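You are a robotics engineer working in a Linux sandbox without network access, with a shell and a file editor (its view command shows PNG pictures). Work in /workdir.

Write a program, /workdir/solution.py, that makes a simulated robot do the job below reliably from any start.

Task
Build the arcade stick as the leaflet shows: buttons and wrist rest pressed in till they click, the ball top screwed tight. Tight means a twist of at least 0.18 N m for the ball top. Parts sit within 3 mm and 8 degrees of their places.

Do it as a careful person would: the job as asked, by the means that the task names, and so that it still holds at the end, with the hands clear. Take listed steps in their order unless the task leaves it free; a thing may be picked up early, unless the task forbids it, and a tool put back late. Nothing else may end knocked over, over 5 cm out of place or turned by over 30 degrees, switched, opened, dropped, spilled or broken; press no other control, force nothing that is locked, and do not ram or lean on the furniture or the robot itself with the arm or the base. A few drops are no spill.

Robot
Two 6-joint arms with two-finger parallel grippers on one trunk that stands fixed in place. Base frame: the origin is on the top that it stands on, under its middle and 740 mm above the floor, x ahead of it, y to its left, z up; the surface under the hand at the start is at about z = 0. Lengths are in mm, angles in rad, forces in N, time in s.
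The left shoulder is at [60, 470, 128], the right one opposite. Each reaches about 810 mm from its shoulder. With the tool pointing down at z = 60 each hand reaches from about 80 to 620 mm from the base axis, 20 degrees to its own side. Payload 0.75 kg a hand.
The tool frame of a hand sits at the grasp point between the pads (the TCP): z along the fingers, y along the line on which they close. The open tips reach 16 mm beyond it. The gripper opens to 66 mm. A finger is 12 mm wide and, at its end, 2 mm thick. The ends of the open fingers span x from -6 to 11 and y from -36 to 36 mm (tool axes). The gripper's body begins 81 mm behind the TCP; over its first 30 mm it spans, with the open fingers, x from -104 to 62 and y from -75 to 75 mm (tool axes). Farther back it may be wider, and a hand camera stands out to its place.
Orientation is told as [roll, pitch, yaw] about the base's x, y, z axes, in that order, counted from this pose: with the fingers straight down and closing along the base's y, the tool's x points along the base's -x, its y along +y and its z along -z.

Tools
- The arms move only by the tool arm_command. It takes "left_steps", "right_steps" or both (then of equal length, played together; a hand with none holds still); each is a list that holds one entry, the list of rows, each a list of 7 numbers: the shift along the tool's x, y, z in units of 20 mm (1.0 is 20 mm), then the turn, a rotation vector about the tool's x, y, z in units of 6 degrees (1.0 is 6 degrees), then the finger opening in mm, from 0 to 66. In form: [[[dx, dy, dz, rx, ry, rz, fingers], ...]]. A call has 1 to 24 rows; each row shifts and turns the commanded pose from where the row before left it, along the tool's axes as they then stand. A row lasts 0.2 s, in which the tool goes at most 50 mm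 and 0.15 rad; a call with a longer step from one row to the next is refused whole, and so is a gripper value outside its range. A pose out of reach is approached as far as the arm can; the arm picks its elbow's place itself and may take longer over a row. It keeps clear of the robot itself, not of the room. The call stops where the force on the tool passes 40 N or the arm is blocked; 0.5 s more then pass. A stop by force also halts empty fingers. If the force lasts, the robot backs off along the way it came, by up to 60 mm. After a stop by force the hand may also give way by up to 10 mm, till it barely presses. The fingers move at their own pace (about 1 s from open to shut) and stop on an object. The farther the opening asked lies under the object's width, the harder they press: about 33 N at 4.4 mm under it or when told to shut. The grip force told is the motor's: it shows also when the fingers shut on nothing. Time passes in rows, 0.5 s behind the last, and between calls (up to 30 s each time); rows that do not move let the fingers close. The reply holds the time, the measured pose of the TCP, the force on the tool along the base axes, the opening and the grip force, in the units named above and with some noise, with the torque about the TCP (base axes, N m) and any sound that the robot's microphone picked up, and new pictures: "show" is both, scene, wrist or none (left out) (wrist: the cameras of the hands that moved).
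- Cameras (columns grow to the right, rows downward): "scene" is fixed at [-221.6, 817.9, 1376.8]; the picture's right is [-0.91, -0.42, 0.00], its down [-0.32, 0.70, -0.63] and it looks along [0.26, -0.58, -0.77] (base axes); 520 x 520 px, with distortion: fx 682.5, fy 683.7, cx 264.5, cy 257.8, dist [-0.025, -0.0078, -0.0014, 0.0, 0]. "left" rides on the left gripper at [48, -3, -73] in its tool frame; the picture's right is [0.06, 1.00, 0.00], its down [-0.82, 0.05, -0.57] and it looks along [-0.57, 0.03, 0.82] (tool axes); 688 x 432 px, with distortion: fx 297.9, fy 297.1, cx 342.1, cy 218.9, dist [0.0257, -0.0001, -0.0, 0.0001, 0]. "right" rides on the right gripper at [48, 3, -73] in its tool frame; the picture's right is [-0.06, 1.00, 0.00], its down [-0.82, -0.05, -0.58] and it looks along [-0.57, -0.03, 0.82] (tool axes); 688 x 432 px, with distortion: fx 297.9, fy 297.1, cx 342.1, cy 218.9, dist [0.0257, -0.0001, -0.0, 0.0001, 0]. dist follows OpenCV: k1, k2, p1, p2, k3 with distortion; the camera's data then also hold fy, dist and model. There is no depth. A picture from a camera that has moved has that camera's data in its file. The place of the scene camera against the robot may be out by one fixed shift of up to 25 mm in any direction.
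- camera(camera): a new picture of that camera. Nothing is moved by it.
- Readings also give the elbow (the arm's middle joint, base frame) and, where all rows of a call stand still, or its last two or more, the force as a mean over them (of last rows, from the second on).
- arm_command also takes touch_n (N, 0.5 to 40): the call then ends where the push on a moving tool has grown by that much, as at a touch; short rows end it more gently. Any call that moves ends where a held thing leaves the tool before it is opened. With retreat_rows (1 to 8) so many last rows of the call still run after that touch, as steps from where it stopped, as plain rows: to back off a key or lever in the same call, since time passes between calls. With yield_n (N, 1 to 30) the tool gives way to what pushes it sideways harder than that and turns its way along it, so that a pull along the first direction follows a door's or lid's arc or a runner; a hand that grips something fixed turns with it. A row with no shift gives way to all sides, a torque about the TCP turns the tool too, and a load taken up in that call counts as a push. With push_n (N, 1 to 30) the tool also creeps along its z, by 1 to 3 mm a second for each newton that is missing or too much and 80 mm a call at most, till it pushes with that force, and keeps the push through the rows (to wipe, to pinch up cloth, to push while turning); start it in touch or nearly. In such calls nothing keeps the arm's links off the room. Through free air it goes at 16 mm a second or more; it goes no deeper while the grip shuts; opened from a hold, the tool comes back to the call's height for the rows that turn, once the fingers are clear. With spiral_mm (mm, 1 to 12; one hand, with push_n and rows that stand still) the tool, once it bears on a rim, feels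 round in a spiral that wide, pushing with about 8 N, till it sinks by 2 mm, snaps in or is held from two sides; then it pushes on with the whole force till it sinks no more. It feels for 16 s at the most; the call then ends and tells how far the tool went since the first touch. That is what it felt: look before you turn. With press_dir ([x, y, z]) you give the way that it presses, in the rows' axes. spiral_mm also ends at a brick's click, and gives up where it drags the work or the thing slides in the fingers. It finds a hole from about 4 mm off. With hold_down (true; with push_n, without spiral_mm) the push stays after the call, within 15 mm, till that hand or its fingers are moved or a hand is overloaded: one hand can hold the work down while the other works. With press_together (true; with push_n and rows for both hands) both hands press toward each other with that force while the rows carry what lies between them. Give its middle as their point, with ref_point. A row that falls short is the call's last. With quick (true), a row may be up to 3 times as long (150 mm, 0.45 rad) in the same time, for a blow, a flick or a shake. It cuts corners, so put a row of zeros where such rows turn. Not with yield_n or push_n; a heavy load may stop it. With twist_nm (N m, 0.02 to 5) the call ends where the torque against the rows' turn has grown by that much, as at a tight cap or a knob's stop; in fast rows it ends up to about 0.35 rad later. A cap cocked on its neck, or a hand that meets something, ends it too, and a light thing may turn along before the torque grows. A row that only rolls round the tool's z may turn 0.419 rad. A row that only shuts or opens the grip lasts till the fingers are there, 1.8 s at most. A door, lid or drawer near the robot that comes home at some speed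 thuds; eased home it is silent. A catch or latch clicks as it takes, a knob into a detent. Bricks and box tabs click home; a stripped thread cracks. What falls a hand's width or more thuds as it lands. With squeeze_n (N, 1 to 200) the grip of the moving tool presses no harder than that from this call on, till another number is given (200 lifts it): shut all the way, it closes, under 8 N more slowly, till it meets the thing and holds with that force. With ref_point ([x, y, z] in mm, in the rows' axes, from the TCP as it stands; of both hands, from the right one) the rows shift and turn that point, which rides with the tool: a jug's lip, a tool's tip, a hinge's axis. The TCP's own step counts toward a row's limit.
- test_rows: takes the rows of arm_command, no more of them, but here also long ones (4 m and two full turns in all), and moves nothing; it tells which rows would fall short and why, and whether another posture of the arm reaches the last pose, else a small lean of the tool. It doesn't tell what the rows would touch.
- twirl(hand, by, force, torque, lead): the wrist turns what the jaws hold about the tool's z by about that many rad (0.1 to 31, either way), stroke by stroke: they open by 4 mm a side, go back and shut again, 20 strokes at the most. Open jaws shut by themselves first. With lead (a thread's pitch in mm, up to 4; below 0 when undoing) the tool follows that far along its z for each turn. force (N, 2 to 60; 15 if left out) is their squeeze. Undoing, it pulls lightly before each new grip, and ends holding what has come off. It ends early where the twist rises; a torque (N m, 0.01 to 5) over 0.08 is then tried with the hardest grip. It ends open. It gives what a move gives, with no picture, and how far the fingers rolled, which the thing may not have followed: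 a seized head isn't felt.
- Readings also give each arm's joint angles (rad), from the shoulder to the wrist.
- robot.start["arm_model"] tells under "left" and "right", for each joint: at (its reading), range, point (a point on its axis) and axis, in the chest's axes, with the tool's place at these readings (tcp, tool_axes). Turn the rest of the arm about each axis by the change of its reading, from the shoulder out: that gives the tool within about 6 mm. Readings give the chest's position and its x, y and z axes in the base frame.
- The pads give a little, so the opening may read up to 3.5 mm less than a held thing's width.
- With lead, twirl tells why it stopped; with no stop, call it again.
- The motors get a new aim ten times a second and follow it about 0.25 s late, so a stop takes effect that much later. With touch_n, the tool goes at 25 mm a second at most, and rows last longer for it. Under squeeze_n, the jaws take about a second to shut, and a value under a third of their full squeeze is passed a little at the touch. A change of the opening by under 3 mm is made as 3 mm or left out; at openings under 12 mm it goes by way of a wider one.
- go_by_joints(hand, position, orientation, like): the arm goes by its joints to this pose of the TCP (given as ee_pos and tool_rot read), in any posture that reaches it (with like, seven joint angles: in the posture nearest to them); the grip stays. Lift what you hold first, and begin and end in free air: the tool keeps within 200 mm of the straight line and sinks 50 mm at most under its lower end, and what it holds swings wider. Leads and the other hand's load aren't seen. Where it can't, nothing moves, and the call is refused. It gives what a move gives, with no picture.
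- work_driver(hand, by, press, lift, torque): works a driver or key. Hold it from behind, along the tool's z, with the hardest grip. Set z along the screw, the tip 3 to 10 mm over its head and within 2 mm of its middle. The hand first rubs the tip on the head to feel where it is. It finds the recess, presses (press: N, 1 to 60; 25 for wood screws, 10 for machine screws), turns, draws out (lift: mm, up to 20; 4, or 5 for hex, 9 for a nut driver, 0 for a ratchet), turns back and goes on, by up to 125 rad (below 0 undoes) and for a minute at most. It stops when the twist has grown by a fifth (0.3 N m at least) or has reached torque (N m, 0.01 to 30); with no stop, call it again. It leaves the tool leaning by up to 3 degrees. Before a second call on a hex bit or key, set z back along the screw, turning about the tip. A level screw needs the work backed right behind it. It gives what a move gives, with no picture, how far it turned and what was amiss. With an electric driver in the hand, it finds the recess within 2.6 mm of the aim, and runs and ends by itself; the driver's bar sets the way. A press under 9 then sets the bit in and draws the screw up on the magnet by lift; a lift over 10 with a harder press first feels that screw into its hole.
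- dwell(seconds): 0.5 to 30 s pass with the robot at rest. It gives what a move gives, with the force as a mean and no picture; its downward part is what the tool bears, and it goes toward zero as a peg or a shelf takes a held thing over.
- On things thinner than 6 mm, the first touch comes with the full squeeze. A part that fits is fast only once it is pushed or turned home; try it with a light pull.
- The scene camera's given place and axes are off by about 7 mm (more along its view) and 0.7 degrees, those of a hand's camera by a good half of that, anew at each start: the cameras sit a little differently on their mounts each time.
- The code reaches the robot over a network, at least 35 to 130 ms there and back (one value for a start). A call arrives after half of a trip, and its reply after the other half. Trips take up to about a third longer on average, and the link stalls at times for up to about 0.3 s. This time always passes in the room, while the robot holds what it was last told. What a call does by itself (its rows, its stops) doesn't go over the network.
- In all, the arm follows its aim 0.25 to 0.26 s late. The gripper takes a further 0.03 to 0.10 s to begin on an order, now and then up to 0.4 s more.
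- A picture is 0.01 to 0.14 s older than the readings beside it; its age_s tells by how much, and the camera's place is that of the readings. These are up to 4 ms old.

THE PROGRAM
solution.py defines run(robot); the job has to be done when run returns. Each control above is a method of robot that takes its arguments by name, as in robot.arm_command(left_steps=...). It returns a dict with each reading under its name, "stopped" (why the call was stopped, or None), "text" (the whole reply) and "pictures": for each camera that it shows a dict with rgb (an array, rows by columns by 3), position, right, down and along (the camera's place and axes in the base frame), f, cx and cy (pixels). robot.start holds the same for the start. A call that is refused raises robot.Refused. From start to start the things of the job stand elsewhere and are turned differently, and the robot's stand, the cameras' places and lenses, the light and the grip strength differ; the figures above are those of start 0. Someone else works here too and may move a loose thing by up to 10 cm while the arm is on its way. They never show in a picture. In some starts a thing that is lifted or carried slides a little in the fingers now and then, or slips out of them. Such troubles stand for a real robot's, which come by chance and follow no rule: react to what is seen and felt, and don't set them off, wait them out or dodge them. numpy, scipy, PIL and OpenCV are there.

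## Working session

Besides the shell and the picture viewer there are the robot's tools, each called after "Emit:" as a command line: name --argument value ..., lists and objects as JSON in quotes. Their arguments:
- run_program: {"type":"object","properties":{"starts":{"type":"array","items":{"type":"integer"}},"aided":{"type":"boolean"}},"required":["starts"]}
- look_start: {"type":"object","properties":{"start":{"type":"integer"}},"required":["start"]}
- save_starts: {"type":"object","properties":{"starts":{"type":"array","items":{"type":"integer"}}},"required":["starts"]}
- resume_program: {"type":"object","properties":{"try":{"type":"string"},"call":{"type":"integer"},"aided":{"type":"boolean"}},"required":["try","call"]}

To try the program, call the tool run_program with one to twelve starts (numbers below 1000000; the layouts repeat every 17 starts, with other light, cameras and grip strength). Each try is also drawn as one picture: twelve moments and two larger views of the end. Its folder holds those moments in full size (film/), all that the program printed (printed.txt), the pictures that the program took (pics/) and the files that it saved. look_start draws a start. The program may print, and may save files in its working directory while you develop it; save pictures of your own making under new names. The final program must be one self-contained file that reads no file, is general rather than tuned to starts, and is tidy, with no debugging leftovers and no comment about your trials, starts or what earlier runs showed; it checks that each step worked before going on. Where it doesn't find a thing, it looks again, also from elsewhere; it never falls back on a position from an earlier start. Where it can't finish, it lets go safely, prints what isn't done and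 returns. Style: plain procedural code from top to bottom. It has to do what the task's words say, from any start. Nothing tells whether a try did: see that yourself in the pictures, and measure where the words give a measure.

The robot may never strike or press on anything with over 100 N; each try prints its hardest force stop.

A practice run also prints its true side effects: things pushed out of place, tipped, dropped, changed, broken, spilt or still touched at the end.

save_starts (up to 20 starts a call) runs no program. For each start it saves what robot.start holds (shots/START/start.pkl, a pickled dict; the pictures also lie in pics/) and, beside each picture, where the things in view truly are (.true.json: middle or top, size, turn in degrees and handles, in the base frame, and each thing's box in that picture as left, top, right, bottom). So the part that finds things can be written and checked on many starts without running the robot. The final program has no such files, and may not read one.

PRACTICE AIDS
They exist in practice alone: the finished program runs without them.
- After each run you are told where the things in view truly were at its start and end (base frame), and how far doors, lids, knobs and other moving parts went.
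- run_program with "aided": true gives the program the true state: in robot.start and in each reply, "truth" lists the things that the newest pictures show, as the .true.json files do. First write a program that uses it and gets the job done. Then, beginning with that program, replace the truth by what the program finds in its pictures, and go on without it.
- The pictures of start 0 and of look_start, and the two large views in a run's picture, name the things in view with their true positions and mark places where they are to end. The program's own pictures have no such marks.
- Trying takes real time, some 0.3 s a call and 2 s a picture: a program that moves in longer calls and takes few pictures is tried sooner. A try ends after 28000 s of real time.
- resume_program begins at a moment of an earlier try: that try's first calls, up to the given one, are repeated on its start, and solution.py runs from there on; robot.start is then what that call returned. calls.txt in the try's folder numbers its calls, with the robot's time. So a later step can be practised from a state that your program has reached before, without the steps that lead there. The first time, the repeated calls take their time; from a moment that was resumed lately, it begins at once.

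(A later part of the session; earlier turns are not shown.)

```bash
cd /workdir; cat dev/src/70_handle.py dev/src/75_ball.py
```

```text
# ---------------------------------------------------------------- taking parts and setting them down

# For each kind: the point on its axis that is gripped, where that point lies in the tool frame,
# and how far the hand may lean when it builds the part in.
GRIPS = {
    "arcade button": (5.0, (3.0, 0, 9.5), 0.46),
    "menu button": (5.0, (3.0, 0, 9.5), 0.46),
    "wrist rest": (2.0, (3.0, 0, 11.5), 0.05),
    "sleeve": (7.0, (3.0, 0, 10.0), 0.2),
    "dust disc": (0.0, (3.0, 0, 11.5), 0.2),
    "ball top": (0.0, (0.0, 0, 7.0), 0.07),
}
YAWS = np.radians(np.arange(-180, 180, 15))
PITCHES = (0.0, -0.15, 0.15, -0.3, 0.3, -0.45, 0.45, -0.6, 0.6, -0.75, 0.75)
HOVER = 45.0
# The thin disc is gripped gently, all else with the full force.
SQUEEZE = {"dust disc": 12}
# What it costs to have room for only so many of the margins.
CRAMPED = (np.inf, 12, 6, 3, 1.5, 0.5, 0)


def is_endwise(kind, hold):
    """Whether a part is held by its ends."""
    return kind != "ball top" and abs(hold[1, 2]) > 0.7


def toward_hand(kind, frame, axes):
    """A part's pose, told end for end where it is the same both ways and its top points away from the hand."""
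    flip = kind in ("sleeve", "dust disc") and frame[:3, 2] @ axes[:, 2] > 0
    return frame @ np.diag([-1.0, 1, -1, 1]) if flip else frame


def grasp_pose(kind, frame, axes):
    """The tool's pose, with these axes, that grips a resting part."""
    along, point, _ = GRIPS[kind]
    along *= not is_endwise(kind, axes.T @ frame[:3, :3])
    tool = pose(carry(toward_hand(kind, frame, axes), along * UP) - axes @ point, axes)
    floor = carry(frame, CLOUDS[kind])[:, 2].min()
    if kind == "dust disc":
        floor = -np.inf if abs(floor - PEG_SHOULDER) < 4 or floor > CASE_TOP + 15 else floor - 1.3
    elif floor > CASE_TOP - 20:
        floor = max(floor, CASE_TOP)
    return shifted(tool, max(floor + 1.0 - carry(tool, [TIP_FRONT, TIP_REAR])[:, 2].min(), 0) * UP)


def breadth(kind, hold):
    """How wide a part is between the fingers."""
    return np.ptp(CLOUDS[kind] @ hold[1, :3])


def backed(tool, distance):
    return tool @ pose(-distance * UP)


def lean_of(hold):
    """The hand's pitch at which the part that it holds is upright."""
    return np.arctan2(hold[0, 2], -hold[2, 2])


def upright_axes(hold, yaw):
    """The tool's axes, at a yaw, at which the part that it holds is upright."""
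    return turn(yaw * UP) @ turn_onto(TOOL_DOWN @ hold[:3, 2], UP) @ TOOL_DOWN


def can_build(world, arm, kind, hold, allowance=0.0):
    """Whether a part can be built in as this hand holds it."""
    return arm is world["right"] and angle_between(hold[:3, 2], -UP) < GRIPS[kind][2] + allowance


def ease(arm, tool):
    """A cost for the wrist's turn from the middle of its range and for stretching; None out of reach."""
    joints = posture(arm, tool)
    return None if joints is None else 0.25 * joints[5] ** 2 + 3 * max(0.6 - joints[2], 0)


def plan_grasp(world, part):
    """The best grasp of a part: the arm, the tool's axes and the opening; None if there is none."""
    kind, frame, maps, best = part["kind"], part["frame"], map_heights(world, part), (np.inf, None)
    way = frame[:3, 0] if kind == "wrist rest" else frame[:3, 2]
    quarters = (0, 2) if kind in ("wrist rest", "ball top") else range(4)
    yaws = YAWS if np.hypot(*way[:2]) < 0.04 else np.arctan2(way[1], way[0]) + np.pi / 2 * np.array(quarters)
    for arm, yaw, pitch in product((world["right"], world["left"]), yaws, PITCHES[:3] if kind == "wrist rest" else PITCHES):
        axes = tool_axes(yaw, pitch)
        tool = grasp_pose(kind, frame, axes)
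        costs = [ease(arm, place) for place in (tool, backed(tool, HOVER))]
        if None in costs:
            continue
        hold = inverse(tool) @ toward_hand(kind, frame, axes)
        cost = max(costs) + 4 * abs(pitch) + 8 * sum(np.abs(tool - other).max() < 12 and angle_between(axes[:, 0], other[:3, 0]) < 0.6
                                                     for other in part["blocked"])
        if not can_build(world, arm, kind, hold):
            cost += 25 if is_endwise(kind, hold) else 5 + 8 * max(abs(lean_of(hold)) - 0.7, 0)
        for gap in (20, 14, 9):
            opening = breadth(kind, hold) + gap
            room = min(room_for(maps, carry(backed(tool, back), hand_points(wide)))
                       for back, wide in ((0, opening), (HOVER / 2, opening), (HOVER, OPEN)))
            if cost + 0.1 * (20 - gap) + CRAMPED[room] < best[0]:
                best = (cost + 0.1 * (20 - gap) + CRAMPED[room], (arm, axes, opening))
    return best[1]


def hand_view(view):
    """A view with its camera told in the tool frame."""
    return dict(view, camera=view["mount"], blocks=(), held=True)


def measure_hold(view, part):
    """Where a part sits in the fingers, from a view of that hand and where it sat before; None if it is not seen."""
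    kind, best = part["kind"], (0.45, None)
    slack = {"wrist rest": (5, 0.1, 0, 0, 0, 1), "ball top": (5, 0.5, 1, 0, 0, 0)}.get(kind, (5, 0.5, 2, 0, 4, 0))
    for shift in ((0, 0, 0), (0, 0, 4), (4, 0, 0), (-4, 0, 0))[:1 if kind == "wrist rest" else 4]:
        fitted, ((fit, shown),) = fit_part([hand_view(view)], part, shifted(part["hold"], shift), slack, (12, 8, 5, 3, 2))
        if fit / (shown + 3) > best[0] + 0.03:
            best = (fit / (shown + 3), fitted)
        if best[0] > 0.75:
            break
    return best[1]


def see_part(world, view, part):
    """A resting part's pose as a close view shows it, or None where it is not about where it was."""
    mark_blocks(world, [view])
    kind, frame = part["kind"], part["frame"]
    frame = pose(lying(kind, frame[:3, 3], floor_under(world, frame[:3, 3], part), frame[:3, 2])[:3, 3], frame[:3, :3])
    frame = fit_part([view], part, frame, (10, 10, 0, 0, 0, 10 * has_heading(kind, frame)), (24, 16, 10, 6))[0]
    mark, frame = judge([view], part, frame)
    return frame if mark > 0.55 else None


def look_closely(world, arm, part, axes):
    """A resting part's pose as the hand sees it from just above its grasp, or None."""
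    above = backed(grasp_pose(part["kind"], part["frame"], axes), HOVER)
    for aside in (40, 20, 0) if part["kind"] == "sleeve" else (0, 30):
        if travel(world, arm, above @ pose((aside, 0, 0))):
            view = look(arm)
            frame = see_part(world, view, part)
            if frame is not None:
                hole = find_hole(view, frame[:3, 3])[1] if part["kind"] == "ball top" else None
                return frame if hole is None else pose(frame[:3, 3], turn_onto(UP, -hole))
    return None


def still_holds(arm, part):
    """Whether a part is still between the fingers; if not, notes where it was lost."""
    if part["hold"] is not None and arm["width"] < 0.55 * breadth(part["kind"], part["hold"]):
        print(f"The {part['name']} slipped out of the fingers.")
        part["hold"], part["last seen"] = None, tool_pose(arm)[:3, 3] * (1, 1, 0)
    return part["hold"] is not None


def pick(world, arm, part, axes, opening):
    """Looks at a part from close by, takes it and lifts it; tells whether the hand has it."""
    kind, before, arm["grip"] = part["kind"], part["frame"], OPEN
    part["last seen"], part["frame"] = before[:3, 3], look_closely(world, arm, part, axes)
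    frame = part["frame"]
    if frame is None or np.linalg.norm((frame - before)[:3, 3]) > 9 or angle_between(frame[:3, 2], before[:3, 2]) > 0.35:
        return False
    if has_heading(kind, frame):
        axes = frame[:3, :3] @ before[:3, :3].T @ axes
    tool, arm["grip"] = grasp_pose(kind, frame, axes), opening
    if move(arm, backed(tool, HOVER - 5), 15) and move(arm, backed(tool, 7), 5, touch_n=12) and settle(arm, tool, 0.8, 4):
        set_grip(arm, 0, squeeze_n=SQUEEZE.get(kind, 200))
        hold = inverse(tool_pose(arm)) @ toward_hand(kind, frame, axes)
        if -6 < arm["width"] - breadth(kind, hold) < 2.5:
            part["hold"], part["frame"] = shifted(hold, (0, -hold[1, 3], 0)), None
            withdraw(arm, 30 * UP)
            return still_holds(arm, part)
        set_grip(arm, opening)
    part["blocked"].append(tool)
    withdraw(arm, HOVER * -axes[:, 2])
    return False


def fetch(world, part):
    """Takes a part with the hand that suits it; gives that arm, or None."""
    if part["frame"] is None:
        return None
    grasp = plan_grasp(world, part)
    if grasp is None:
        part["last seen"], part["frame"] = part["frame"][:3, 3], None
        return None
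    make_way(world, grasp[0])
    return grasp[0] if pick(world, grasp[0], part, *grasp[1:]) else None


def resting_axes(kind, hold, yaw):
    """The tool's axes, at a yaw, that stand a held part up, or else lay it as a step toward that."""
    lean, most = lean_of(hold), max(PITCHES)
    if is_endwise(kind, hold):
        return tool_axes(yaw)
    if abs(lean) < most and abs(hold[1, 2]) < 0.3:
        return upright_axes(hold, yaw)
    if kind != "ball top" and abs(lean) > most + 0.25:
        lean -= np.sign(lean) * np.pi / 2
    return tool_axes(yaw, np.clip(lean, -most, most))


def plan_setting(world, arm, part):
    """The tool's pose that rests its part on a free patch of the table within the right hand's reach."""
    kind, hold, maps, best = part["kind"], part["hold"], map_heights(world, part), (np.inf, None)
    free, clear_of_tall = (cv2.distanceTransform(np.uint8(maps[0] <= height), cv2.DIST_L2, 5) * MAP_CELL for height in (0, 30))
    cost = (np.linalg.norm(MAP_SPOTS - tool_pose(arm)[:3, 3], axis=2) / 100
            - np.minimum(free, 80) / 10 - np.minimum(clear_of_tall, 130) / 20)[::8, ::8].ravel()
    spots = MAP_SPOTS[::8, ::8].reshape(-1, 3)
    usable = (free[::8, ::8].ravel() > 22) & (spots[:, 0] > 130) & (spots[:, 1] > -440)
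    for one, reach in ((world["right"], 520), (arm, 560)):
        away = np.linalg.norm((spots - one["points"][1])[:, :2], axis=1)
        usable &= (away < reach) & (away > 230)
    for index in np.flatnonzero(usable)[np.argsort(cost[usable])][:80]:
        for yaw in YAWS[::2]:
            axes = resting_axes(kind, hold, yaw)
            frame = lying(kind, spots[index], 0.3, axes @ hold[:3, 2])
            tool = pose(frame[:3, 3] - axes @ hold[:3, 3], axes)
            tool = shifted(tool, max(0.5 - carry(tool, [TIP_FRONT, TIP_REAR])[:, 2].min(), 0) * UP)
            total = cost[index] + CRAMPED[room_for(maps, carry(tool, hand_points(arm["width"] + 20)))]
            if kind == "wrist rest":
                total += CRAMPED[room_for(maps, carry(tool @ hold, hull(kind)) + UP)]
            if total < best[0]:
                costs = [ease(arm, place) for place in (tool, shifted(tool, 30 * UP))]
                if None not in costs and total + max(costs) < best[0]:
                    best = (total + max(costs), tool)
    return best[1]


def set_down(world, arm, part):
    """Rests a held part on the table, as nearly upright as the hand can, and lets go."""
    kind, seen = part["kind"], measure_hold(look(arm), part)
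    part["hold"] = part["hold"] if seen is None else seen
    tool = plan_setting(world, arm, part)
    if tool is None or not travel(world, arm, shifted(tool, 25 * UP), part):
        return
    if move(arm, shifted(tool, 4 * UP), 5, touch_n=10):
        move(arm, tool, 2, False)
    if still_holds(arm, part):
        frame = tool_pose(arm) @ part["hold"]
        if kind != "ball top" and frame[2, 2] > 0.9:
            frame[:3, :3] = turn_onto(frame[:3, 2], UP) @ frame[:3, :3]
        part["frame"], part["hold"], part["blocked"] = frame, None, []
        set_grip(arm, arm["width"] + 5)
    set_grip(arm, arm["grip"] + 12)
    withdraw(arm, HOVER * -tool[:3, 2])


def put_away(world, arm, part):
    """Frees a hand of the part that it may still hold."""
    for _ in range(3):
        if still_holds(arm, part):
            set_down(world, arm, part)
    if part["hold"] is not None:
        raise Unfinished(f"the {part['name']} could not be set down")


# ---------------------------------------------------------------- the ball's hole

# Where the right hand holds the ball out, and how the left hand is turned to look at it.
SHOWING = pose((330, 0, 260), tool_axes(np.radians(60), -1.0))
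PEERING = tool_axes(np.radians(-120), -1.0)


def find_hole(view, centre):
    """How clearly a view shows the ball's hole, a dark spot with red all round it, and its direction or None."""
    red, green, _ = colours(view).transpose(2, 0, 1) + 6
    toward = turn_onto(UP, unit(view["camera"][:3, 3] - centre))
    grid = np.radians(np.array(list(product(np.arange(-66, 67, 1.5), repeat=2))))
    grid = grid[np.hypot(*grid.T) < np.radians(66)]
    frames = toward @ Rotation.from_rotvec(np.column_stack([grid, np.zeros(len(grid))])).as_matrix()

    def ring(image, radius):
        points = centre + np.einsum("nij,kj->nki", frames, radius * spokes(12) + 16.3 * UP)
        return sample(image, project(view, points).reshape(len(frames), -1, 2))

    dark = np.log(np.hstack([ring(red, 0.8), ring(red, 1.8)]).mean(axis=1))
    score = (np.log(np.sort(ring(red, 4.3))[:, 1]) - dark) * (np.sort(ring(red / green, 4.3))[:, 2] > 1.3)
    if score.max() < 0.25:
        return 0.0, None
    near = frames[:, :, 2] @ frames[score.argmax(), :, 2] > np.cos(0.2)
    weights = near * np.maximum(score - 0.5 * score.max(), 0)
    return score.max(), unit(weights @ frames[:, :, 2])


def inspect_ball(world, part):
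    """Shows the held ball to the left camera and notes which way its hole points; tells whether that was seen."""
    right, left, found = world["right"], world["left"], []
    left["grip"] = OPEN
    if not (travel(world, right, SHOWING, part) and still_holds(right, part)
            and travel(world, left, facing(left, SHOWING[:3, 3], PEERING, 185))):
        return False
    view = look(right)
    seen = measure_hold(view, part)
    part["hold"] = part["hold"] if seen is None else seen
    found.append(find_hole(hand_view(view), part["hold"][:3, 3]))
    for roll in (0.0, 2.0, -2.0):
        if move(right, SHOWING @ pose(axes=turn(roll * UP))) and still_holds(right, part):
            view = look(left)
            ball, ((fit, _),) = fit_part([view], part, tool_pose(right) @ part["hold"], (15, 15, 15, 0, 0, 0), (28, 18, 10, 6, 3, 2))
            score, hole = find_hole(view, ball[:3, 3])
            if fit > 15 and hole is not None:
                found.append((score, tool_pose(right)[:3, :3].T @ hole))
    make_way(world, right)
    if not still_holds(right, part):
        return False
    best = max(found, key=lambda entry: entry[0])[1]
    # An unseen hole may lie under a finger.
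    hole = unit(np.array([0.0, 1.0, -0.3])) if best is None else unit(
        sum(score * way for score, way in found if way is not None and angle_between(way, best) < 0.2))
    part["hold"][:3, :3] = turn_onto(UP, -hole)
    return best is not None
```

```bash
cd /workdir; cat dev/src/80_build.py dev/src/85_screw.py dev/src/90_run.py; cat dev/h_rec.py dev/lib.py
```

```text
# ---------------------------------------------------------------- building

# For each kind: how far above its seat it first meets the case or the lever, and where it is let go.
HEIGHTS = {"arcade button": (16.2, 10.0), "menu button": (16.2, 10.0), "wrist rest": (4.0, 0.5),
           "sleeve": (37.0, 4.0), "dust disc": (37.0, 8.0), "ball top": (10.0, 0.0)}
CLICKING = ("arcade button", "menu button", "wrist rest")
CLOSED_TIPS = np.array([3.3, 0.0, 15.8])


def see_case(world, view):
    """The case's pose as a close view shows it, or None where it is not about where it was."""
    case, edges, share = fit_case(view, world["case"], (12, 8, 5, 3, 2, 2), world["parts"])
    near = np.linalg.norm(carry(case, BOX_CORNERS) - carry(world["case"], BOX_CORNERS), axis=1).max() < 9
    return case if near and share > 0.55 and len(edges[0]) > 40 else None


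def seat_options(world, part):
    """The poses of the right hand that would hold a part in its seat, the best first."""
    arm, kind, hold, maps, options = world["right"], part["kind"], part["hold"], map_heights(world, part), []
    (entry, release), yaws, view = HEIGHTS[kind], YAWS, make_view(arm, arm["lens"])
    clear = clear_of_fingers(view) & ~cover(view, [(kind, view["tool"] @ hold)])
    points, _, names = case_edges()
    points = points[~np.isin(names, [other["edges"] for other in world["parts"] if other["built"]])]
    if kind == "wrist rest":
        yaws = yaw_of(world["case"]) - yaw_of(pose(axes=upright_axes(hold, 0.0)) @ hold) + np.array([0, np.pi])
    for yaw in yaws:
        axes = upright_axes(hold, yaw)
        tool = pose(carry(world["case"], part["seat"]) - axes @ hold[:3, 3], axes)
        room = room_for(maps, carry(shifted(tool, release * UP), hand_points(breadth(kind, hold) + 8)))
        cost = ease(arm, shifted(tool, (entry + 25) * UP))
        if room > 0 and cost is not None:
            shown = inside(clear, project(view, carry(world["case"], points), shifted(tool, (entry + 15) * UP) @ arm["mount"]))
            options.append((cost + CRAMPED[min(room + 2, 6)] - min(shown.sum(), 180) / 45, tool))
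    return [tool for _, tool in sorted(options, key=lambda option: option[0])]


def line_up(world, part):
    """Carries a part over its seat and looks at both; gives the tool's pose that seats it, or None."""
    arm, kind, unseen = world["right"], part["kind"], 0
    for attempt in range(4):
        options = seat_options(world, part)
        if not options:
            return None
        tool = options[min(2 * attempt, len(options) - 1)]
        arrived = travel(world, arm, shifted(tool, (HEIGHTS[kind][0] + 15 + 25 * unseen) * UP), part)
        if not still_holds(arm, part):
            return None
        if not arrived:
            continue
        view = look(arm)
        hold = measure_hold(view, part)
        if hold is None:
            return None
        part["hold"], case = hold, see_case(world, view)
        if not can_build(world, arm, kind, hold, 0.06):
            return None
        if case is not None:
            axes = turn_onto(tool[:3, :3] @ hold[:3, 2], UP) @ tool[:3, :3]
            if kind == "wrist rest":
                axes = turn(UP * wrapped(2 * (yaw_of(case) - yaw_of(pose(axes=axes) @ hold))) / 2) @ axes
            return pose(carry(case, part["seat"]) - axes @ hold[:3, 3], axes)
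        unseen += 1
        if unseen == 2:
            world["case lost"] = True
            return None
    return None


def lower(arm, tool, first, last):
    """Lowers the hand from one height over a pose to another; tells whether nothing held it up."""
    for height in np.linspace(first, last, int(np.ceil((first - last) / 2.5)) + 1):
        goal = shifted(tool, height * UP)
        if not move(arm, goal, 3) or tool_pose(arm)[2, 3] - goal[2, 3] > 1.6:
            return False
    return True


def feel_for_seat(arm):
    """Lets the hand feel round for the seat of a part that bears on a rim."""
    send(arm, still_rows(arm, 2), push_n=8, spiral_mm=4)
    arm["aim"], arm["adrift"] = arm["joints"].copy(), True


def insert(world, part, tool):
    """Lowers a lined-up part into its seat and lets go; tells whether it went in."""
    arm, (entry, release) = world["right"], HEIGHTS[part["kind"]]
    move(arm, shifted(tool, (entry + 12) * UP), 15)
    settle(arm, shifted(tool, (entry + 4) * UP), 0.3)
    if not lower(arm, tool, entry + 1.5, release) and still_holds(arm, part):
        feel_for_seat(arm)
    if not still_holds(arm, part) or tool_pose(arm)[2, 3] - tool[2, 3] > release + 2:
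        withdraw(arm, (entry + 15) * UP)
        return False
    set_grip(arm, arm["width"] + 9)
    part["hold"] = None
    withdraw(arm, (tool[2, 3] + entry + 30 - tool_pose(arm)[2, 3]) * UP)
    return True


def is_seated(world, view, part):
    """Whether a view shows a part in its seat."""
    case = see_case(world, view)
    if case is None:
        return False
    world["case close by"], seat, view["blocks"] = case, case @ pose(part["seat"]), ()
    frame, ((fit, shown),) = fit_part([view], part, seat, (3, 3, 1, 0, 0, 0), (6, 4, 2.5))
    return fit > 0.5 * shown > 5 and np.linalg.norm((frame - seat)[:3, 3]) < 3


def in_own_seat(world, part):
    return np.linalg.norm(part["frame"][:3, 3] - carry(world["case"], part["seat"])) < 5 and part["frame"][2, 2] > 0.9


def clicked(arm):
    return any("snap" in sound or "click" in sound for sound in arm["heard"])


def press(world, part):
    """Presses the part below the hand home with the closed fingers; tells whether it clicked."""
    arm = world["right"]
    spot = carry(world["case close by"], part["seat"] + CLOUDS[part["kind"]][:, 2].max() * UP)
    axes = tool_pose(arm)[:3, :3]
    tool = pose(spot - axes @ CLOSED_TIPS, axes)
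    set_grip(arm, 0)
    if move(arm, shifted(tool, 12 * UP), 10) and settle(arm, shifted(tool, 4 * UP), 0.8, 4):
        for depth in range(0, 16, 2):
            if clicked(arm) or not move(arm, shifted(tool, -depth * UP), 2, False) or arm["force"][2] > 33:
                break
    withdraw(arm, 35 * UP)
    return clicked(arm)


def make_fast(world, part):
    """Makes sure that a part lies in its seat and presses it home if it clicks in; tells whether it is built in."""
    arm, kind = world["right"], part["kind"]
    seat = carry(world["case"], part["seat"])
    make_way(world, arm)
    set_grip(arm, OPEN)
    places = [pose(seat + 65 * UP - 30 * axes[:, 0] * back, axes) for back in (0, -1) for axes in map(tool_axes, YAWS[::3])]
    places = sorted((place for place in places if ease(arm, place) is not None), key=lambda place: ease(arm, place))
    over_it, presses = np.linalg.norm(tool_pose(arm)[:3, 3] - seat) < 90, 0
    for place in [None] * int(over_it) + places[:5:2]:
        if (place is None or travel(world, arm, place)) and is_seated(world, look(arm), part):
            if kind not in CLICKING or clicked(arm) or press(world, part):
                return True
            presses, arm["grip"] = presses + 1, OPEN
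            if presses == 2:
                part["frame"] = world["case"] @ pose(part["seat"] + UP)
                return False
    part["frame"], part["last seen"] = None, seat
    return False


# ---------------------------------------------------------------- screwing the ball on

# The wrist's angle at the start of a stroke, the stroke, the thread's pitch and the least turn that takes the ball home.
STROKE_START, STROKE, THREAD_PITCH, THREAD_LENGTH = -2.6, 4.7, 1.0, 28.0
# The twist beyond the wrist's friction to which the ball is turned, in N m: half as much again as tight.
TIGHT = 0.27
# How the ball is held once it is on its thread.
CENTRED = pose((0, 0, 6), TOOL_DOWN)


def twist(arm, hold, angle, **options):
    """Turns the hand clockwise about the ball's axis, along the thread if it grips; tells whether nothing stopped it."""
    ball, sink = forward(arm, arm["aim"])[0] @ hold, THREAD_PITCH / (2 * np.pi) * (arm["grip"] == 0)
    frames = [ball @ pose(-share * sink * UP, turn(-share * UP)) @ inverse(hold)
              for share in np.linspace(0, angle, int(abs(angle) / (0.25 if hold is CENTRED else 0.14)) + 2)]
    arm["aim"] = solve_joints(arm, frames[-1], arm["aim"] + angle * np.eye(6)[5])
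    return send(arm, rows_along(frames, arm["grip"]) + still_rows(arm, 1), **options)


def set_on_stud(arm, tool):
    """Feels the stud's top with the ball's underside, then sets the hole on it; tells whether the ball sank on."""
    entry, beside = HEIGHTS["ball top"][0], tool @ pose((0, 3, 0))
    move(arm, shifted(beside, (entry + 12) * UP))
    settle(arm, shifted(beside, (entry + 5) * UP), 0.6)
    if lower(arm, beside, entry + 2.5, entry - 7.5):
        return False
    sunk = tool_pose(arm)[2, 3] - 2.5
    move(arm, shifted(beside, (entry + 6) * UP), 3, False)
    settle(arm, shifted(tool, (entry + 4) * UP), 0.3)
    if lower(arm, tool, entry + 1.5, 0.0):
        return False
    if tool_pose(arm)[2, 3] > sunk:
        feel_for_seat(arm)
    return tool_pose(arm)[2, 3] < sunk


def tighten(arm, hold, friction):
    """Turns on in small steps; tells whether the twist has shown the ball to be tight twice running."""
    shown = 0
    for _ in range(14):
        twist(arm, hold, 0.05)
        shown = (shown + 1) * (arm["twist"] - friction > TIGHT)
        if shown == 2:
            return True
    return False


def screw_on(world, part, tool):
    """Screws a lined-up ball on, stroke by stroke, and lets go; tells whether it is tight."""
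    arm, hold = world["right"], part["hold"]
    tool = tool @ hold @ pose(axes=turn((posture(arm, tool)[5] - STROKE_START) * UP)) @ inverse(hold)
    if not (set_on_stud(arm, tool) and still_holds(arm, part)):
        withdraw(arm, 25 * UP)
        return False
    axes = turn_onto(tool[:3, 2], -UP) @ tool[:3, :3]
    tool = pose((*(tool @ hold)[:2, 3], (tool_pose(arm) @ hold)[2, 3] + CENTRED[2, 3]), axes)
    part["hold"], frictions, turned, tight = None, [0.05], 0.0, False
    while not tight and turned < 2 * THREAD_LENGTH and arm["width"] > 25:
        before = arm["joints"][5]
        if twist(arm, hold, STROKE, twist_nm=0.12):
            frictions.append(arm["twist"])
        else:
            tight = tighten(arm, hold, max(np.median(frictions), 0.05))
        turned += arm["joints"][5] - before
        set_grip(arm, 46)
        if not tight:
            twist(arm, CENTRED, STROKE_START - arm["joints"][5])
            goal = shifted(tool, -THREAD_PITCH * turned / (2 * np.pi) * UP)
            if arm["adrift"]:
                withdraw(arm, 25 * UP)
            if hold is not CENTRED or np.linalg.norm((tool_pose(arm) - goal)[:3, 3] * (1, 1, 0.4)) > 1.8:
                settle(arm, goal, 0.6, 8)
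            hold = CENTRED
            set_grip(arm, 0)
    set_grip(arm, OPEN)
    withdraw(arm, 35 * UP)
    return tight and turned > THREAD_LENGTH


# ---------------------------------------------------------------- the job

def install(world, part):
    """Puts the part that the right hand holds in its seat; tells whether that worked."""
    if part["kind"] == "ball top" and not inspect_ball(world, part):
        return False
    tool = line_up(world, part)
    if tool is None:
        return False
    world["right"]["heard"].clear()
    return screw_on(world, part, tool) if part["kind"] == "ball top" else insert(world, part, tool)


def build_in(world, part):
    """Takes a part, by way of the table where it must change hands or be righted, and builds it in."""
    for _ in range(14):
        if world["case lost"]:
            find_case_again(world)
        if part["frame"] is None:
            search(world, part)
        if in_own_seat(world, part) and make_fast(world, part):
            return
        on_top = [other for other in world["parts"] if part is world["rest"] and other is not part
                  and other["frame"] is not None and 0 < floor_under(world, other["frame"][:3, 3], other) < PEG_SHOULDER]
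        taken = on_top[0] if on_top else part
        arm = fetch(world, taken)
        if arm is None:
            continue
        if taken is part and can_build(world, arm, part["kind"], part["hold"]) and install(world, part):
            if make_fast(world, part):
                return
        put_away(world, arm, taken)
    raise Unfinished(f"the {part['name']} could not be built in")


def look_round(world):
    """Calibrates the arms and maps the table."""
    views, world["case"] = survey(world["right"], world["left"])
    world["clutter"], wall = map_clutter(views, world["case"])
    world["right"]["elbow limit"] = wall - 90
    world["board"] = find_board(views)
    find_parts(world, views, world["parts"])


def let_go(arm):
    """Opens a hand, low over whatever is under it if it still holds a part, and parks it."""
    if arm["grip"] == 0 and arm["width"] > 5:
        move(arm, shifted(tool_pose(arm), (17 - tool_pose(arm)[2, 3]) * UP), 5, touch_n=8)
    set_grip(arm, OPEN)
    withdraw(arm, 30 * UP)
    park(arm)


def run(robot):
    parts = list_parts()
    world = {"right": make_arm(robot, "right"), "left": make_arm(robot, "left"), "case lost": False, "parts": parts,
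             "rest": next(part for part in parts if part["kind"] == "wrist rest")}
    try:
        look_round(world)
        for part in parts:
            build_in(world, part)
            part["built"], part["frame"] = True, None
    except (Unfinished, robot.Refused) as trouble:
        print(f"Stopped: {trouble}. Not built in: {', '.join(part['name'] for part in parts if not part['built'])}.")
    else:
        print("The arcade stick is built.")
    for arm in (world["right"], world["left"]):
        let_go(arm)


# ---- dev recorder
import pickle,time,traceback,os
np.set_printoptions(precision=1,suppress=True,linewidth=200)
REC=[]; G={'calls':0}
def look(arm):
    reply = arm["robot"].camera(camera=arm["name"])
    v=make_view(arm, reply["pictures"][arm["name"]])
    v['truth']=reply.get('truth'); v['n']=len(REC); v['call']=G['calls']
    v['offsets']=arm['offsets'].copy(); v['by']=traceback.extract_stack()[-2].name
    if 'W' in G:
        v['case']=G['W']['case']; v['parts']=[{k:(x.copy() if hasattr(x,'copy') else x) for k,x in p.items()} for p in G['W']['parts']]
    REC.append(v); return v
def strip_arm(a): return {k:v for k,v in a.items() if k not in('robot','reply')}
def dump(robot,**more):
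    A={}
    for v in REC: A.setdefault(v['arm']['name'],strip_arm(v['arm']))
    pickle.dump(dict(start=robot.start,views=[dict(v,arm=A[v['arm']['name']],layers={}) for v in REC],arms=A,**more),open('log.pkl','wb'))
def say(*a): print(*a,flush=True)
def miss(arm,goal):
    t=tool_pose(arm); return np.r_[t[:3,3]-goal[:3,3],np.degrees(turn_vector(t[:3,:3]@goal[:3,:3].T))]
def told(arm,n=260):
    r=arm['reply']; return f"F{arm['force']} w{arm['width']} "+' '.join(l for l in r['text'].split('\n') if not any(k in l for k in('_ee_pos','_tool_rot','_wrist_force','_ft_torque','_width','_gripper_force','joint angles','_elbow','chest','time_s','truth','mean force','joints allow')))[:n]
def tr(arm,name):
    return [(t['centre'],t['tilt'],t['yaw']) for t in look(arm)['truth'] or [] if name in t['name']]
class Counted:
    def __init__(s,r): s.r=r; s.start=r.start; s.Refused=r.Refused
    def __getattr__(s,k):
        def call(**kw):
            G['calls']+=1
            if G['calls']-G.get('since',0)>G.get('limit',330): raise KeyError('too many calls')
            r=getattr(s.r,k)(**kw); G['t']=r.get('time_s',G.get('t',0))
            for l in [l for l in r.get('text','').splitlines() if l.startswith('heard') or 'approached as far' in l]+([r['stopped']] if r.get('stopped') else []): say('   !',G['calls'],k,l[:150])
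            return r
        return call
def brief(x):
    if isinstance(x,np.ndarray) and x.shape==(4,4): return f"{x[:3,3]}z{np.round(x[:3,2],2).tolist()}"
    if isinstance(x,dict): return x.get('name','')
    if isinstance(x,tuple): return ' '.join(brief(y) for y in x)
    if isinstance(x,np.ndarray) and x.shape==(3,3): return str(np.degrees(Rotation.from_matrix(x@TOOL_DOWN).as_euler('xyz')).round())
    if isinstance(x,float): return f'{x:.2f}'
    return str(x)
def trace(name,show=None):
    f=globals()[name]
    def g(*a,**k):
        r=f(*a,**k); s=brief(r) if show is None else show(r,*a)
        if s is not None: say(f" {G['calls']}/v{len(REC)-1} {name}",s)
        return r
    globals()[name]=g
for n in('plan_grasp','look_closely','measure_hold','insert','is_seated','find_case_again','plan_setting','find_hole','follow_case','make_fast','screw_on','set_on_stud'): trace(n)
trace('search',lambda r,W,p:brief(p['frame']))
trace('pick',lambda r,W,a,p,*_:f"{r} w{a['width']} {brief(p['hold'])}")
trace('inspect_ball',lambda r,W,p:f"{r} {brief(p['hold'])}")
trace('see_case',lambda r,W,v:'None' if r is None else f"{(r-W['case'])[:3,3]} {np.degrees(turn_vector(r[:3,:3]@W['case'][:3,:3].T))}")
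trace('lower',lambda r,a,t,*_:f"{r} {miss(a,t)} F{a['force']}")
trace('feel_for_seat',lambda r,a:f"{tool_pose(a)[:3,3]} {told(a,500)}")
trace('press',lambda r,W,*_:f"{r}")
trace('travel',lambda r,W,a,g,*_:None if r else f"FAILED {a['name']} {brief(g)}")
trace('twist',lambda r,a,h,ang:f"{r} {ang:.2f} q6 {a['joints'][5]:.2f} T {a['twist']:.2f} w{a['width']} {tool_pose(a)[:3,3]} F{a['force']}")
MOVES=[]
_send=send
def send(arm,rows,**o):
    q=arm['joints'].copy(); aim=arm['aim'].copy(); ad=arm['adrift']; ok=_send(arm,rows,**o)
    MOVES.append(dict(arm=arm['name'],q0=q,aim=aim,q1=arm['joints'].copy(),o=o,n=len(rows),ok=ok,adrift=ad,call=G['calls'],F=arm['force'],goal=G.pop('goal',None),by=[f.name for f in traceback.extract_stack()[-4:-1]],lead=arm['lead'].copy()))
    return ok
_aim_for=aim_for
def aim_for(arm,goal): G['goal']=goal; return _aim_for(arm,goal)
def save_state(W,name):
    pickle.dump((dict(W,right=strip_arm(W['right']),left=strip_arm(W['left'])),G['calls']),open(name+'.pkl','wb'))
_build_in=build_in
def build_in(W,p):
    G['W']=W; G['since']=G['calls']; i=[q is p for q in W['parts']].index(True); save_state(W,f'state{i}')
    say(f"== {i} {p['name']} call {G['calls']} t{G.get('t',0):.0f} {brief(p['frame'])}"); _build_in(W,p)
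def load_state(robot,path):
    W,G['calls']=pickle.load(open(path,'rb')); G['since']=G['calls']
    for n in('right','left'): W[n]['robot']=robot; W[n]['reply']=robot.start
    G['W']=W; return W
_run=run
def run(robot):
    robot=Counted(robot); t0=time.time()
    try: (globals().get('experiment') or _run)(robot)
    finally:
        say('end',G['calls'],G.get('t'),round(time.time()-t0)); W=G.get('W',{}); dump(robot,moves=MOVES,case=W.get('case'),clutter=W.get('clutter'),board=W.get('board'))
import glob,pickle,json,sys,os,time
exec(''.join(open(f).read() for f in sorted(glob.glob('/workdir/dev/src/*.py'))))
np.set_printoptions(precision=1,suppress=True,linewidth=200)
def load(run):
    L=pickle.load(open(glob.glob(f'/workdir/runs/{run}')[0]+'/log.pkl','rb'))
    for v in L['views']: v['layers']={}
    return L
def save(name,img): cv2.imwrite(name,cv2.cvtColor(np.clip(img,0,255).astype(np.uint8),cv2.COLOR_RGB2BGR))
def truth_of(n):
    s=pickle.load(open(f'/workdir/shots/{n%17}/start.pkl','rb')); return s
def crop_fit(v,part,frame,size=200,half=None,search=2):
    c=project(v,frame[:3,3])[0]; pts,nr=outline(v,part['kind'],frame); px=project(v,carry(frame,pts))
    half=half or max(14,np.abs(px-c).max()*1.35); k=size/2/half
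    M=np.array([[k,0,size/2-k*c[0]],[0,k,size/2-k*c[1]]]); im=cv2.warpAffine(v['picture']['rgb'],M,(size,size),flags=cv2.INTER_CUBIC)
    (p,f,n),sh=match_outline(v,part,frame,search)
    for q in px: cv2.circle(im,tuple(np.round(M@[*q,1]).astype(int).tolist()),1,(255,255,255),-1)
    for q in f: cv2.circle(im,tuple(np.round(M@[*q,1]).astype(int).tolist()),1,(255,0,255),-1)
    return im
def grid(ims,cols):
    ims=list(ims)+[ims[0]*0]*(-len(ims)%cols); return np.vstack([np.hstack(ims[i:i+cols]) for i in range(0,len(ims),cols)])
def moves(L,a,b):
    for m in L['moves']:
        if a<=m['call']<=b:
            arm=L['arms'][m['arm']]; t=forward(arm,m['q1']+arm['offsets'])[0]; s=''
            if m['goal'] is not None: g=forward(arm,m['goal']+arm['offsets'])[0]; s=f"miss{(t-g)[:3,3]} dq{(m['q1']-m['goal'])*1000} mv{((m['q1']-m['q0'])*1000).round()}"
            print(m['call'],m['arm'][0],'/'.join(m['by'][-3:]),m['ok'],'A'*m['adrift'],t[:3,3],'F',m['F'],s)
```

```bash
cd /workdir; cat runs/024_start2/printed.txt | cut -c1-170 | head -150
```

```text
== 0 white menu button call 39 t65 [302.4 115.8  12.5]z[0.0, 0.0, 1.0]
 39/v16 plan_grasp right [  0. -17.  75.] 46.76
 43/v18 look_closely None
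 43/v18 pick False w65.9 None
 49/v20 follow_case False
 49/v20 search [302.2 115.9  12.2]z[0.0, 0.0, 1.0]
 49/v20 plan_grasp right [  0. -17.  75.] 46.76
 52/v21 look_closely [303.1 116.   12.4]z[0.0, 0.0, 1.0]
 58/v21 pick True w25.4 [ 6.3  0.  15.3]z[-0.3, 0.0, -0.95]
 62/v22 measure_hold [ 3.4 -0.  16.4]z[-0.3, 0.0, -0.95]
 62/v22 see_case [-0.   0.2  0.2] [-0.   0.5  0.1]
 75/v22 lower True [ 0.2  0.2 10.9  0.1 -0.3 -0.4] F[-0.2  0.5  1.3]
 77/v22 insert True
 79/v23 see_case [0.1 0.1 0.2] [-0.   0.5  0.1]
 79/v23 is_seated True
   ! 91 arm_command heard: snap
 92/v23 press True
 92/v23 make_fast True
== 1 green menu button call 92 t152 [380.7  62.3  12.3]z[0.0, 0.0, 1.0]
 92/v23 plan_grasp right [  0. -17.  60.] 46.80
 96/v24 look_closely [381.   62.7  11.6]z[0.0, 0.0, 1.0]
 102/v24 pick True w25.4 [ 5.3  0.  14.1]z[-0.3, 0.01, -0.96]
 106/v25 measure_hold [ 4.1 -0.  15.1]z[-0.3, 0.01, -0.96]
 106/v25 see_case [ 0.1  0.1 -0. ] [0.1 0.3 0.1]
 118/v25 lower False [-0.5  0.4 13.6  0.4 -0.1  0. ] F[-3.4 -1.4  1.9]
 119/v25 feel_for_seat [ 390.1 -156.8   67.3] F[ 0.5 -3.5  8.5] w25.4 the right tool went since the first touch: [-0.3, 0.8, 0.1]
 122/v25 insert True
 124/v26 see_case [0.4 0.4 0.4] [-0.1  0.2  0.4]
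 124/v26 is_seated True
   ! 131 arm_command heard: snap
 132/v26 press True
 132/v26 make_fast True
== 2 blue arcade button call 132 t222 [224.   69.9  12.6]z[0.0, 0.0, 1.0]
 132/v26 plan_grasp right [  0.   0. 135.] 52.76
 134/v27 look_closely [224.   70.4  12.2]z[0.0, 0.0, 1.0]
 145/v27 pick True w31.6 [ 3.4  0.  16.1]z[-0.0, 0.0, -1.0]
 149/v28 measure_hold [ 3.1  0.1 14.6]z[-0.01, 0.0, -1.0]
 149/v28 see_case [0.2 0.2 0.6] [ 0.8 -0.6  0.1]
 156/v28 lower True [ 0.4  0.3 10.4 -0.  -0.  -0.1] F[1.4 1.3 2.5]
 158/v28 insert True
 160/v29 see_case [0.3 0.2 0. ] [0.2 0.3 0.2]
 160/v29 is_seated True
   ! 167 arm_command heard: snap
 168/v29 press True
 168/v29 make_fast True
== 3 yellow arcade button call 168 t275 [ 145.8 -304.2   12.5]z[0.0, 0.0, 1.0]
 168/v29 plan_grasp right [ 0.  9. 60.] 52.80
 170/v30 look_closely [ 146.  -303.8   12.8]z[0.0, 0.0, 1.0]
 175/v30 pick True w31.3 [ 2.3  0.  13.6]z[0.15, 0.0, -0.99]
 179/v31 measure_hold [ 1.9 -0.  14. ]z[0.15, 0.0, -0.99]
 179/v31 see_case [0.5 0.7 0.2] [0.2 0.2 0.1]
 192/v31 lower True [-0.1  0.1  9.9  0.1 -0.   0.1] F[0.3 1.2 3.1]
 194/v31 insert True
 196/v32 see_case [0.1 0.3 0. ] [0.1 0.3 0.1]
 196/v32 is_seated True
   ! 202 arm_command heard: snap
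 203/v32 press True
 203/v32 make_fast True
== 4 red arcade button call 203 t320 [ 82.4 -49.6  12.7]z[0.0, 0.0, 1.0]
 203/v32 plan_grasp right [  0.  26. -30.] 52.80
 205/v33 look_closely [ 82.5 -49.6  13.3]z[0.0, 0.0, 1.0]
 213/v33 pick True w31.6 [ 0.5  0.  15.2]z[0.44, 0.0, -0.9]
 217/v34 measure_hold [ 0.5  0.  14.7]z[0.43, 0.0, -0.9]
 217/v34 see_case None
 220/v35 measure_hold [ 0.7 -0.  14.4]z[0.42, 0.0, -0.91]
 220/v35 see_case [0.2 0.4 0. ] [0.1 0.3 0.1]
 233/v35 lower True [ 0.4  0.2  9.9  0.1 -0.   0.1] F[0.1 1.1 1.7]
 235/v35 insert True
 237/v36 see_case [0.5 0.5 0.1] [-0.1 -0.   0.2]
 237/v36 is_seated True
   ! 242 arm_command heard: snap
 243/v36 press True
 243/v36 make_fast True
== 5 red arcade button call 243 t378 [ 134.4 -151.    12. ]z[0.0, 0.0, 1.0]
 243/v36 plan_grasp right [ 0.  0. 75.] 52.76
 245/v37 look_closely [ 134.4 -150.5   12.5]z[0.0, 0.0, 1.0]
 254/v37 pick True w31.3 [ 3.3  0.  14.1]z[0.0, -0.0, -1.0]
 258/v38 measure_hold [ 2.6  0.  14.5]z[-0.0, -0.0, -1.0]
 258/v38 see_case [0.1 0.4 0. ] [0.2 0.4 0.1]
 271/v38 lower True [ 0.2 -1.   9.2  0.  -0.1 -0.1] F[0.6 1.1 0.9]
 273/v38 insert True
 275/v39 see_case [0.6 0.3 0.1] [0.1 0.3 0. ]
 275/v39 is_seated True
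   ! 281 arm_command heard: snap
 282/v39 press True
 282/v39 make_fast True
== 6 blue arcade button call 282 t431 [152.   43.2  12.6]z[0.0, 0.0, 1.0]
 282/v39 plan_grasp right [ 0.  0. 90.] 52.80
 284/v40 look_closely [152.1  43.5  12.4]z[0.0, 0.0, 1.0]
 295/v40 pick True w31.6 [ 5.7  0.  16.9]z[-0.01, 0.0, -1.0]
 299/v41 measure_hold [ 5.2  0.  16.5]z[-0.01, 0.0, -1.0]
 299/v41 see_case [0.3 0.3 0.8] [-0.1 -0.7  0. ]
 308/v41 lower True [-0.5  0.4 10.2 -0.2 -0.   0.3] F[1.7 1.8 2. ]
 310/v41 insert True
 312/v42 see_case [0.1 0.3 0.4] [-0.2 -0.   0.2]
 312/v42 is_seated True
   ! 318 arm_command heard: snap
 319/v42 press True
 319/v42 make_fast True
== 7 yellow arcade button call 319 t483 [459.2 -10.6  12.2]z[0.0, 0.0, 1.0]
 319/v42 plan_grasp right [  0. -17.  45.] 52.76
 323/v43 look_closely [459.3 -10.6  11.3]z[0.0, 0.0, 1.0]
 333/v43 pick False w52.7 None
 333/v43 plan_grasp right [  0. -17.   0.] 52.80
 335/v44 look_closely [459.1 -10.5  11.3]z[0.0, 0.0, 1.0]
 343/v44 pick True w31.3 [ 3.5  0.  11. ]z[-0.3, 0.0, -0.96]
 347/v45 measure_hold [ 1.5  0.1 12. ]z[-0.31, 0.0, -0.95]
 347/v45 see_case [ 0.3 -0.   0.4] [-0.5 -0.3  0.2]
 360/v45 lower True [-1.3  1.   9.3 -0.   0.1  0.2] F[-0.4  2.2  2.9]
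 362/v45 insert True
 364/v46 see_case [-0.1  2.2 -0.4] [-0.1 -0.   0.1]
 364/v46 is_seated True
   ! 375 arm_command heard: snap
 376/v46 press True
 376/v46 make_fast True
== 8 wrist rest call 376 t561 [ 472.6 -167.4    8. ]z[0.0, 0.0, 1.0]
 376/v46 plan_grasp right [ 0.  0. 85.] 43.00
 379/v47 look_closely [ 473.2 -168.1    8. ]z[0.0, 0.0, 1.0]
 384/v47 pick True w26.7 [ 2.8  0.  12.7]z[0.0, -0.0, -1.0]
 388/v48 measure_hold [ 3.  -0.  12.7]z[0.0, -0.0, -1.0]
 388/v48 see_case [0.2 0.5 0.8] [-0.5  0.6  0.1]
 399/v48 lower True [ 0.3 -0.7  1.1  0.   0.1 -0.2] F[-0.1 -0.4  4.4]
 401/v48 insert True
 403/v49 see_case [0.6 0.8 0.2] [-0.4  0.8  0.1]
 403/v49 is_seated True
   ! 410 arm_command heard: snap
 411/v49 press True
 411/v49 make_fast True
== 9 sleeve call 411 t608 [ 191.9 -250.2   13.6]z[0.0, 0.0, 1.0]
 411/v49 plan_grasp right [0. 0. 0.] 33.00
 413/v50 look_closely [ 192.7 -249.8   13.3]z[0.0, 0.0, 1.0]
 418/v50 pick True w11.9 [ 2.9  0.  15.1]z[0.0, -0.0, -1.0]
 421/v51 measure_hold [ 1.6 -0.1 18.1]z[-0.06, -0.0, -1.0]
 421/v51 see_case [-0.   0.4  0.5] [-0.1  1.   0.1]
 438/v51 lower False [ 0.8 -0.  21.   0.2 -0.1  0.1] F[-0.7  0.6  5.3]
   ! 439 arm_command stopped in row 2 (right hand): it sank and bears again, or is held from two sides; the commanded pose is now the measured one
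 439/v51 feel_for_seat [337.4 -86.4  78.5] F[0.6 0.6 4.4] w11.9 the right tool went since the first touch: [0.4, 0.0, -6.0] stopped in row 2 (right hand): it sank and bea
 442/v51 insert True
 445/v52 see_case [0.3 0.6 1.5] [-0.6  0.4  0. ]
 445/v52 is_seated True
 445/v52 make_fast True
== 10 dust disc call 445 t656 [ 321.9 -354.5   28. ]z[0.0, 0.0, 1.0]
 445/v52 plan_grasp right [ 0.  0. 60.] 58.00
 447/v53 look_closely [ 322.2 -354.4   27.6]z[0.0, 0.0, 1.0]
 454/v53 pick True w35.1 [ 3.3  0.  10.8]z[0.0, 0.0, -1.0]
 457/v54 measure_hold [ 2.2  0.1 10.9]z[0.01, 0.0, -1.0]
 457/v54 see_case [0.2 0.5 0.9] [-0.5  0.4  0.1]
 479/v54 lower True [ 0.5 -0.5  7.6  0.   0.1  0.3] F[0.6 1.  0.7]
 481/v54 insert True
 483/v55 see_case [0.1 0.5 1.6] [-0.7  0.4 -0. ]
```

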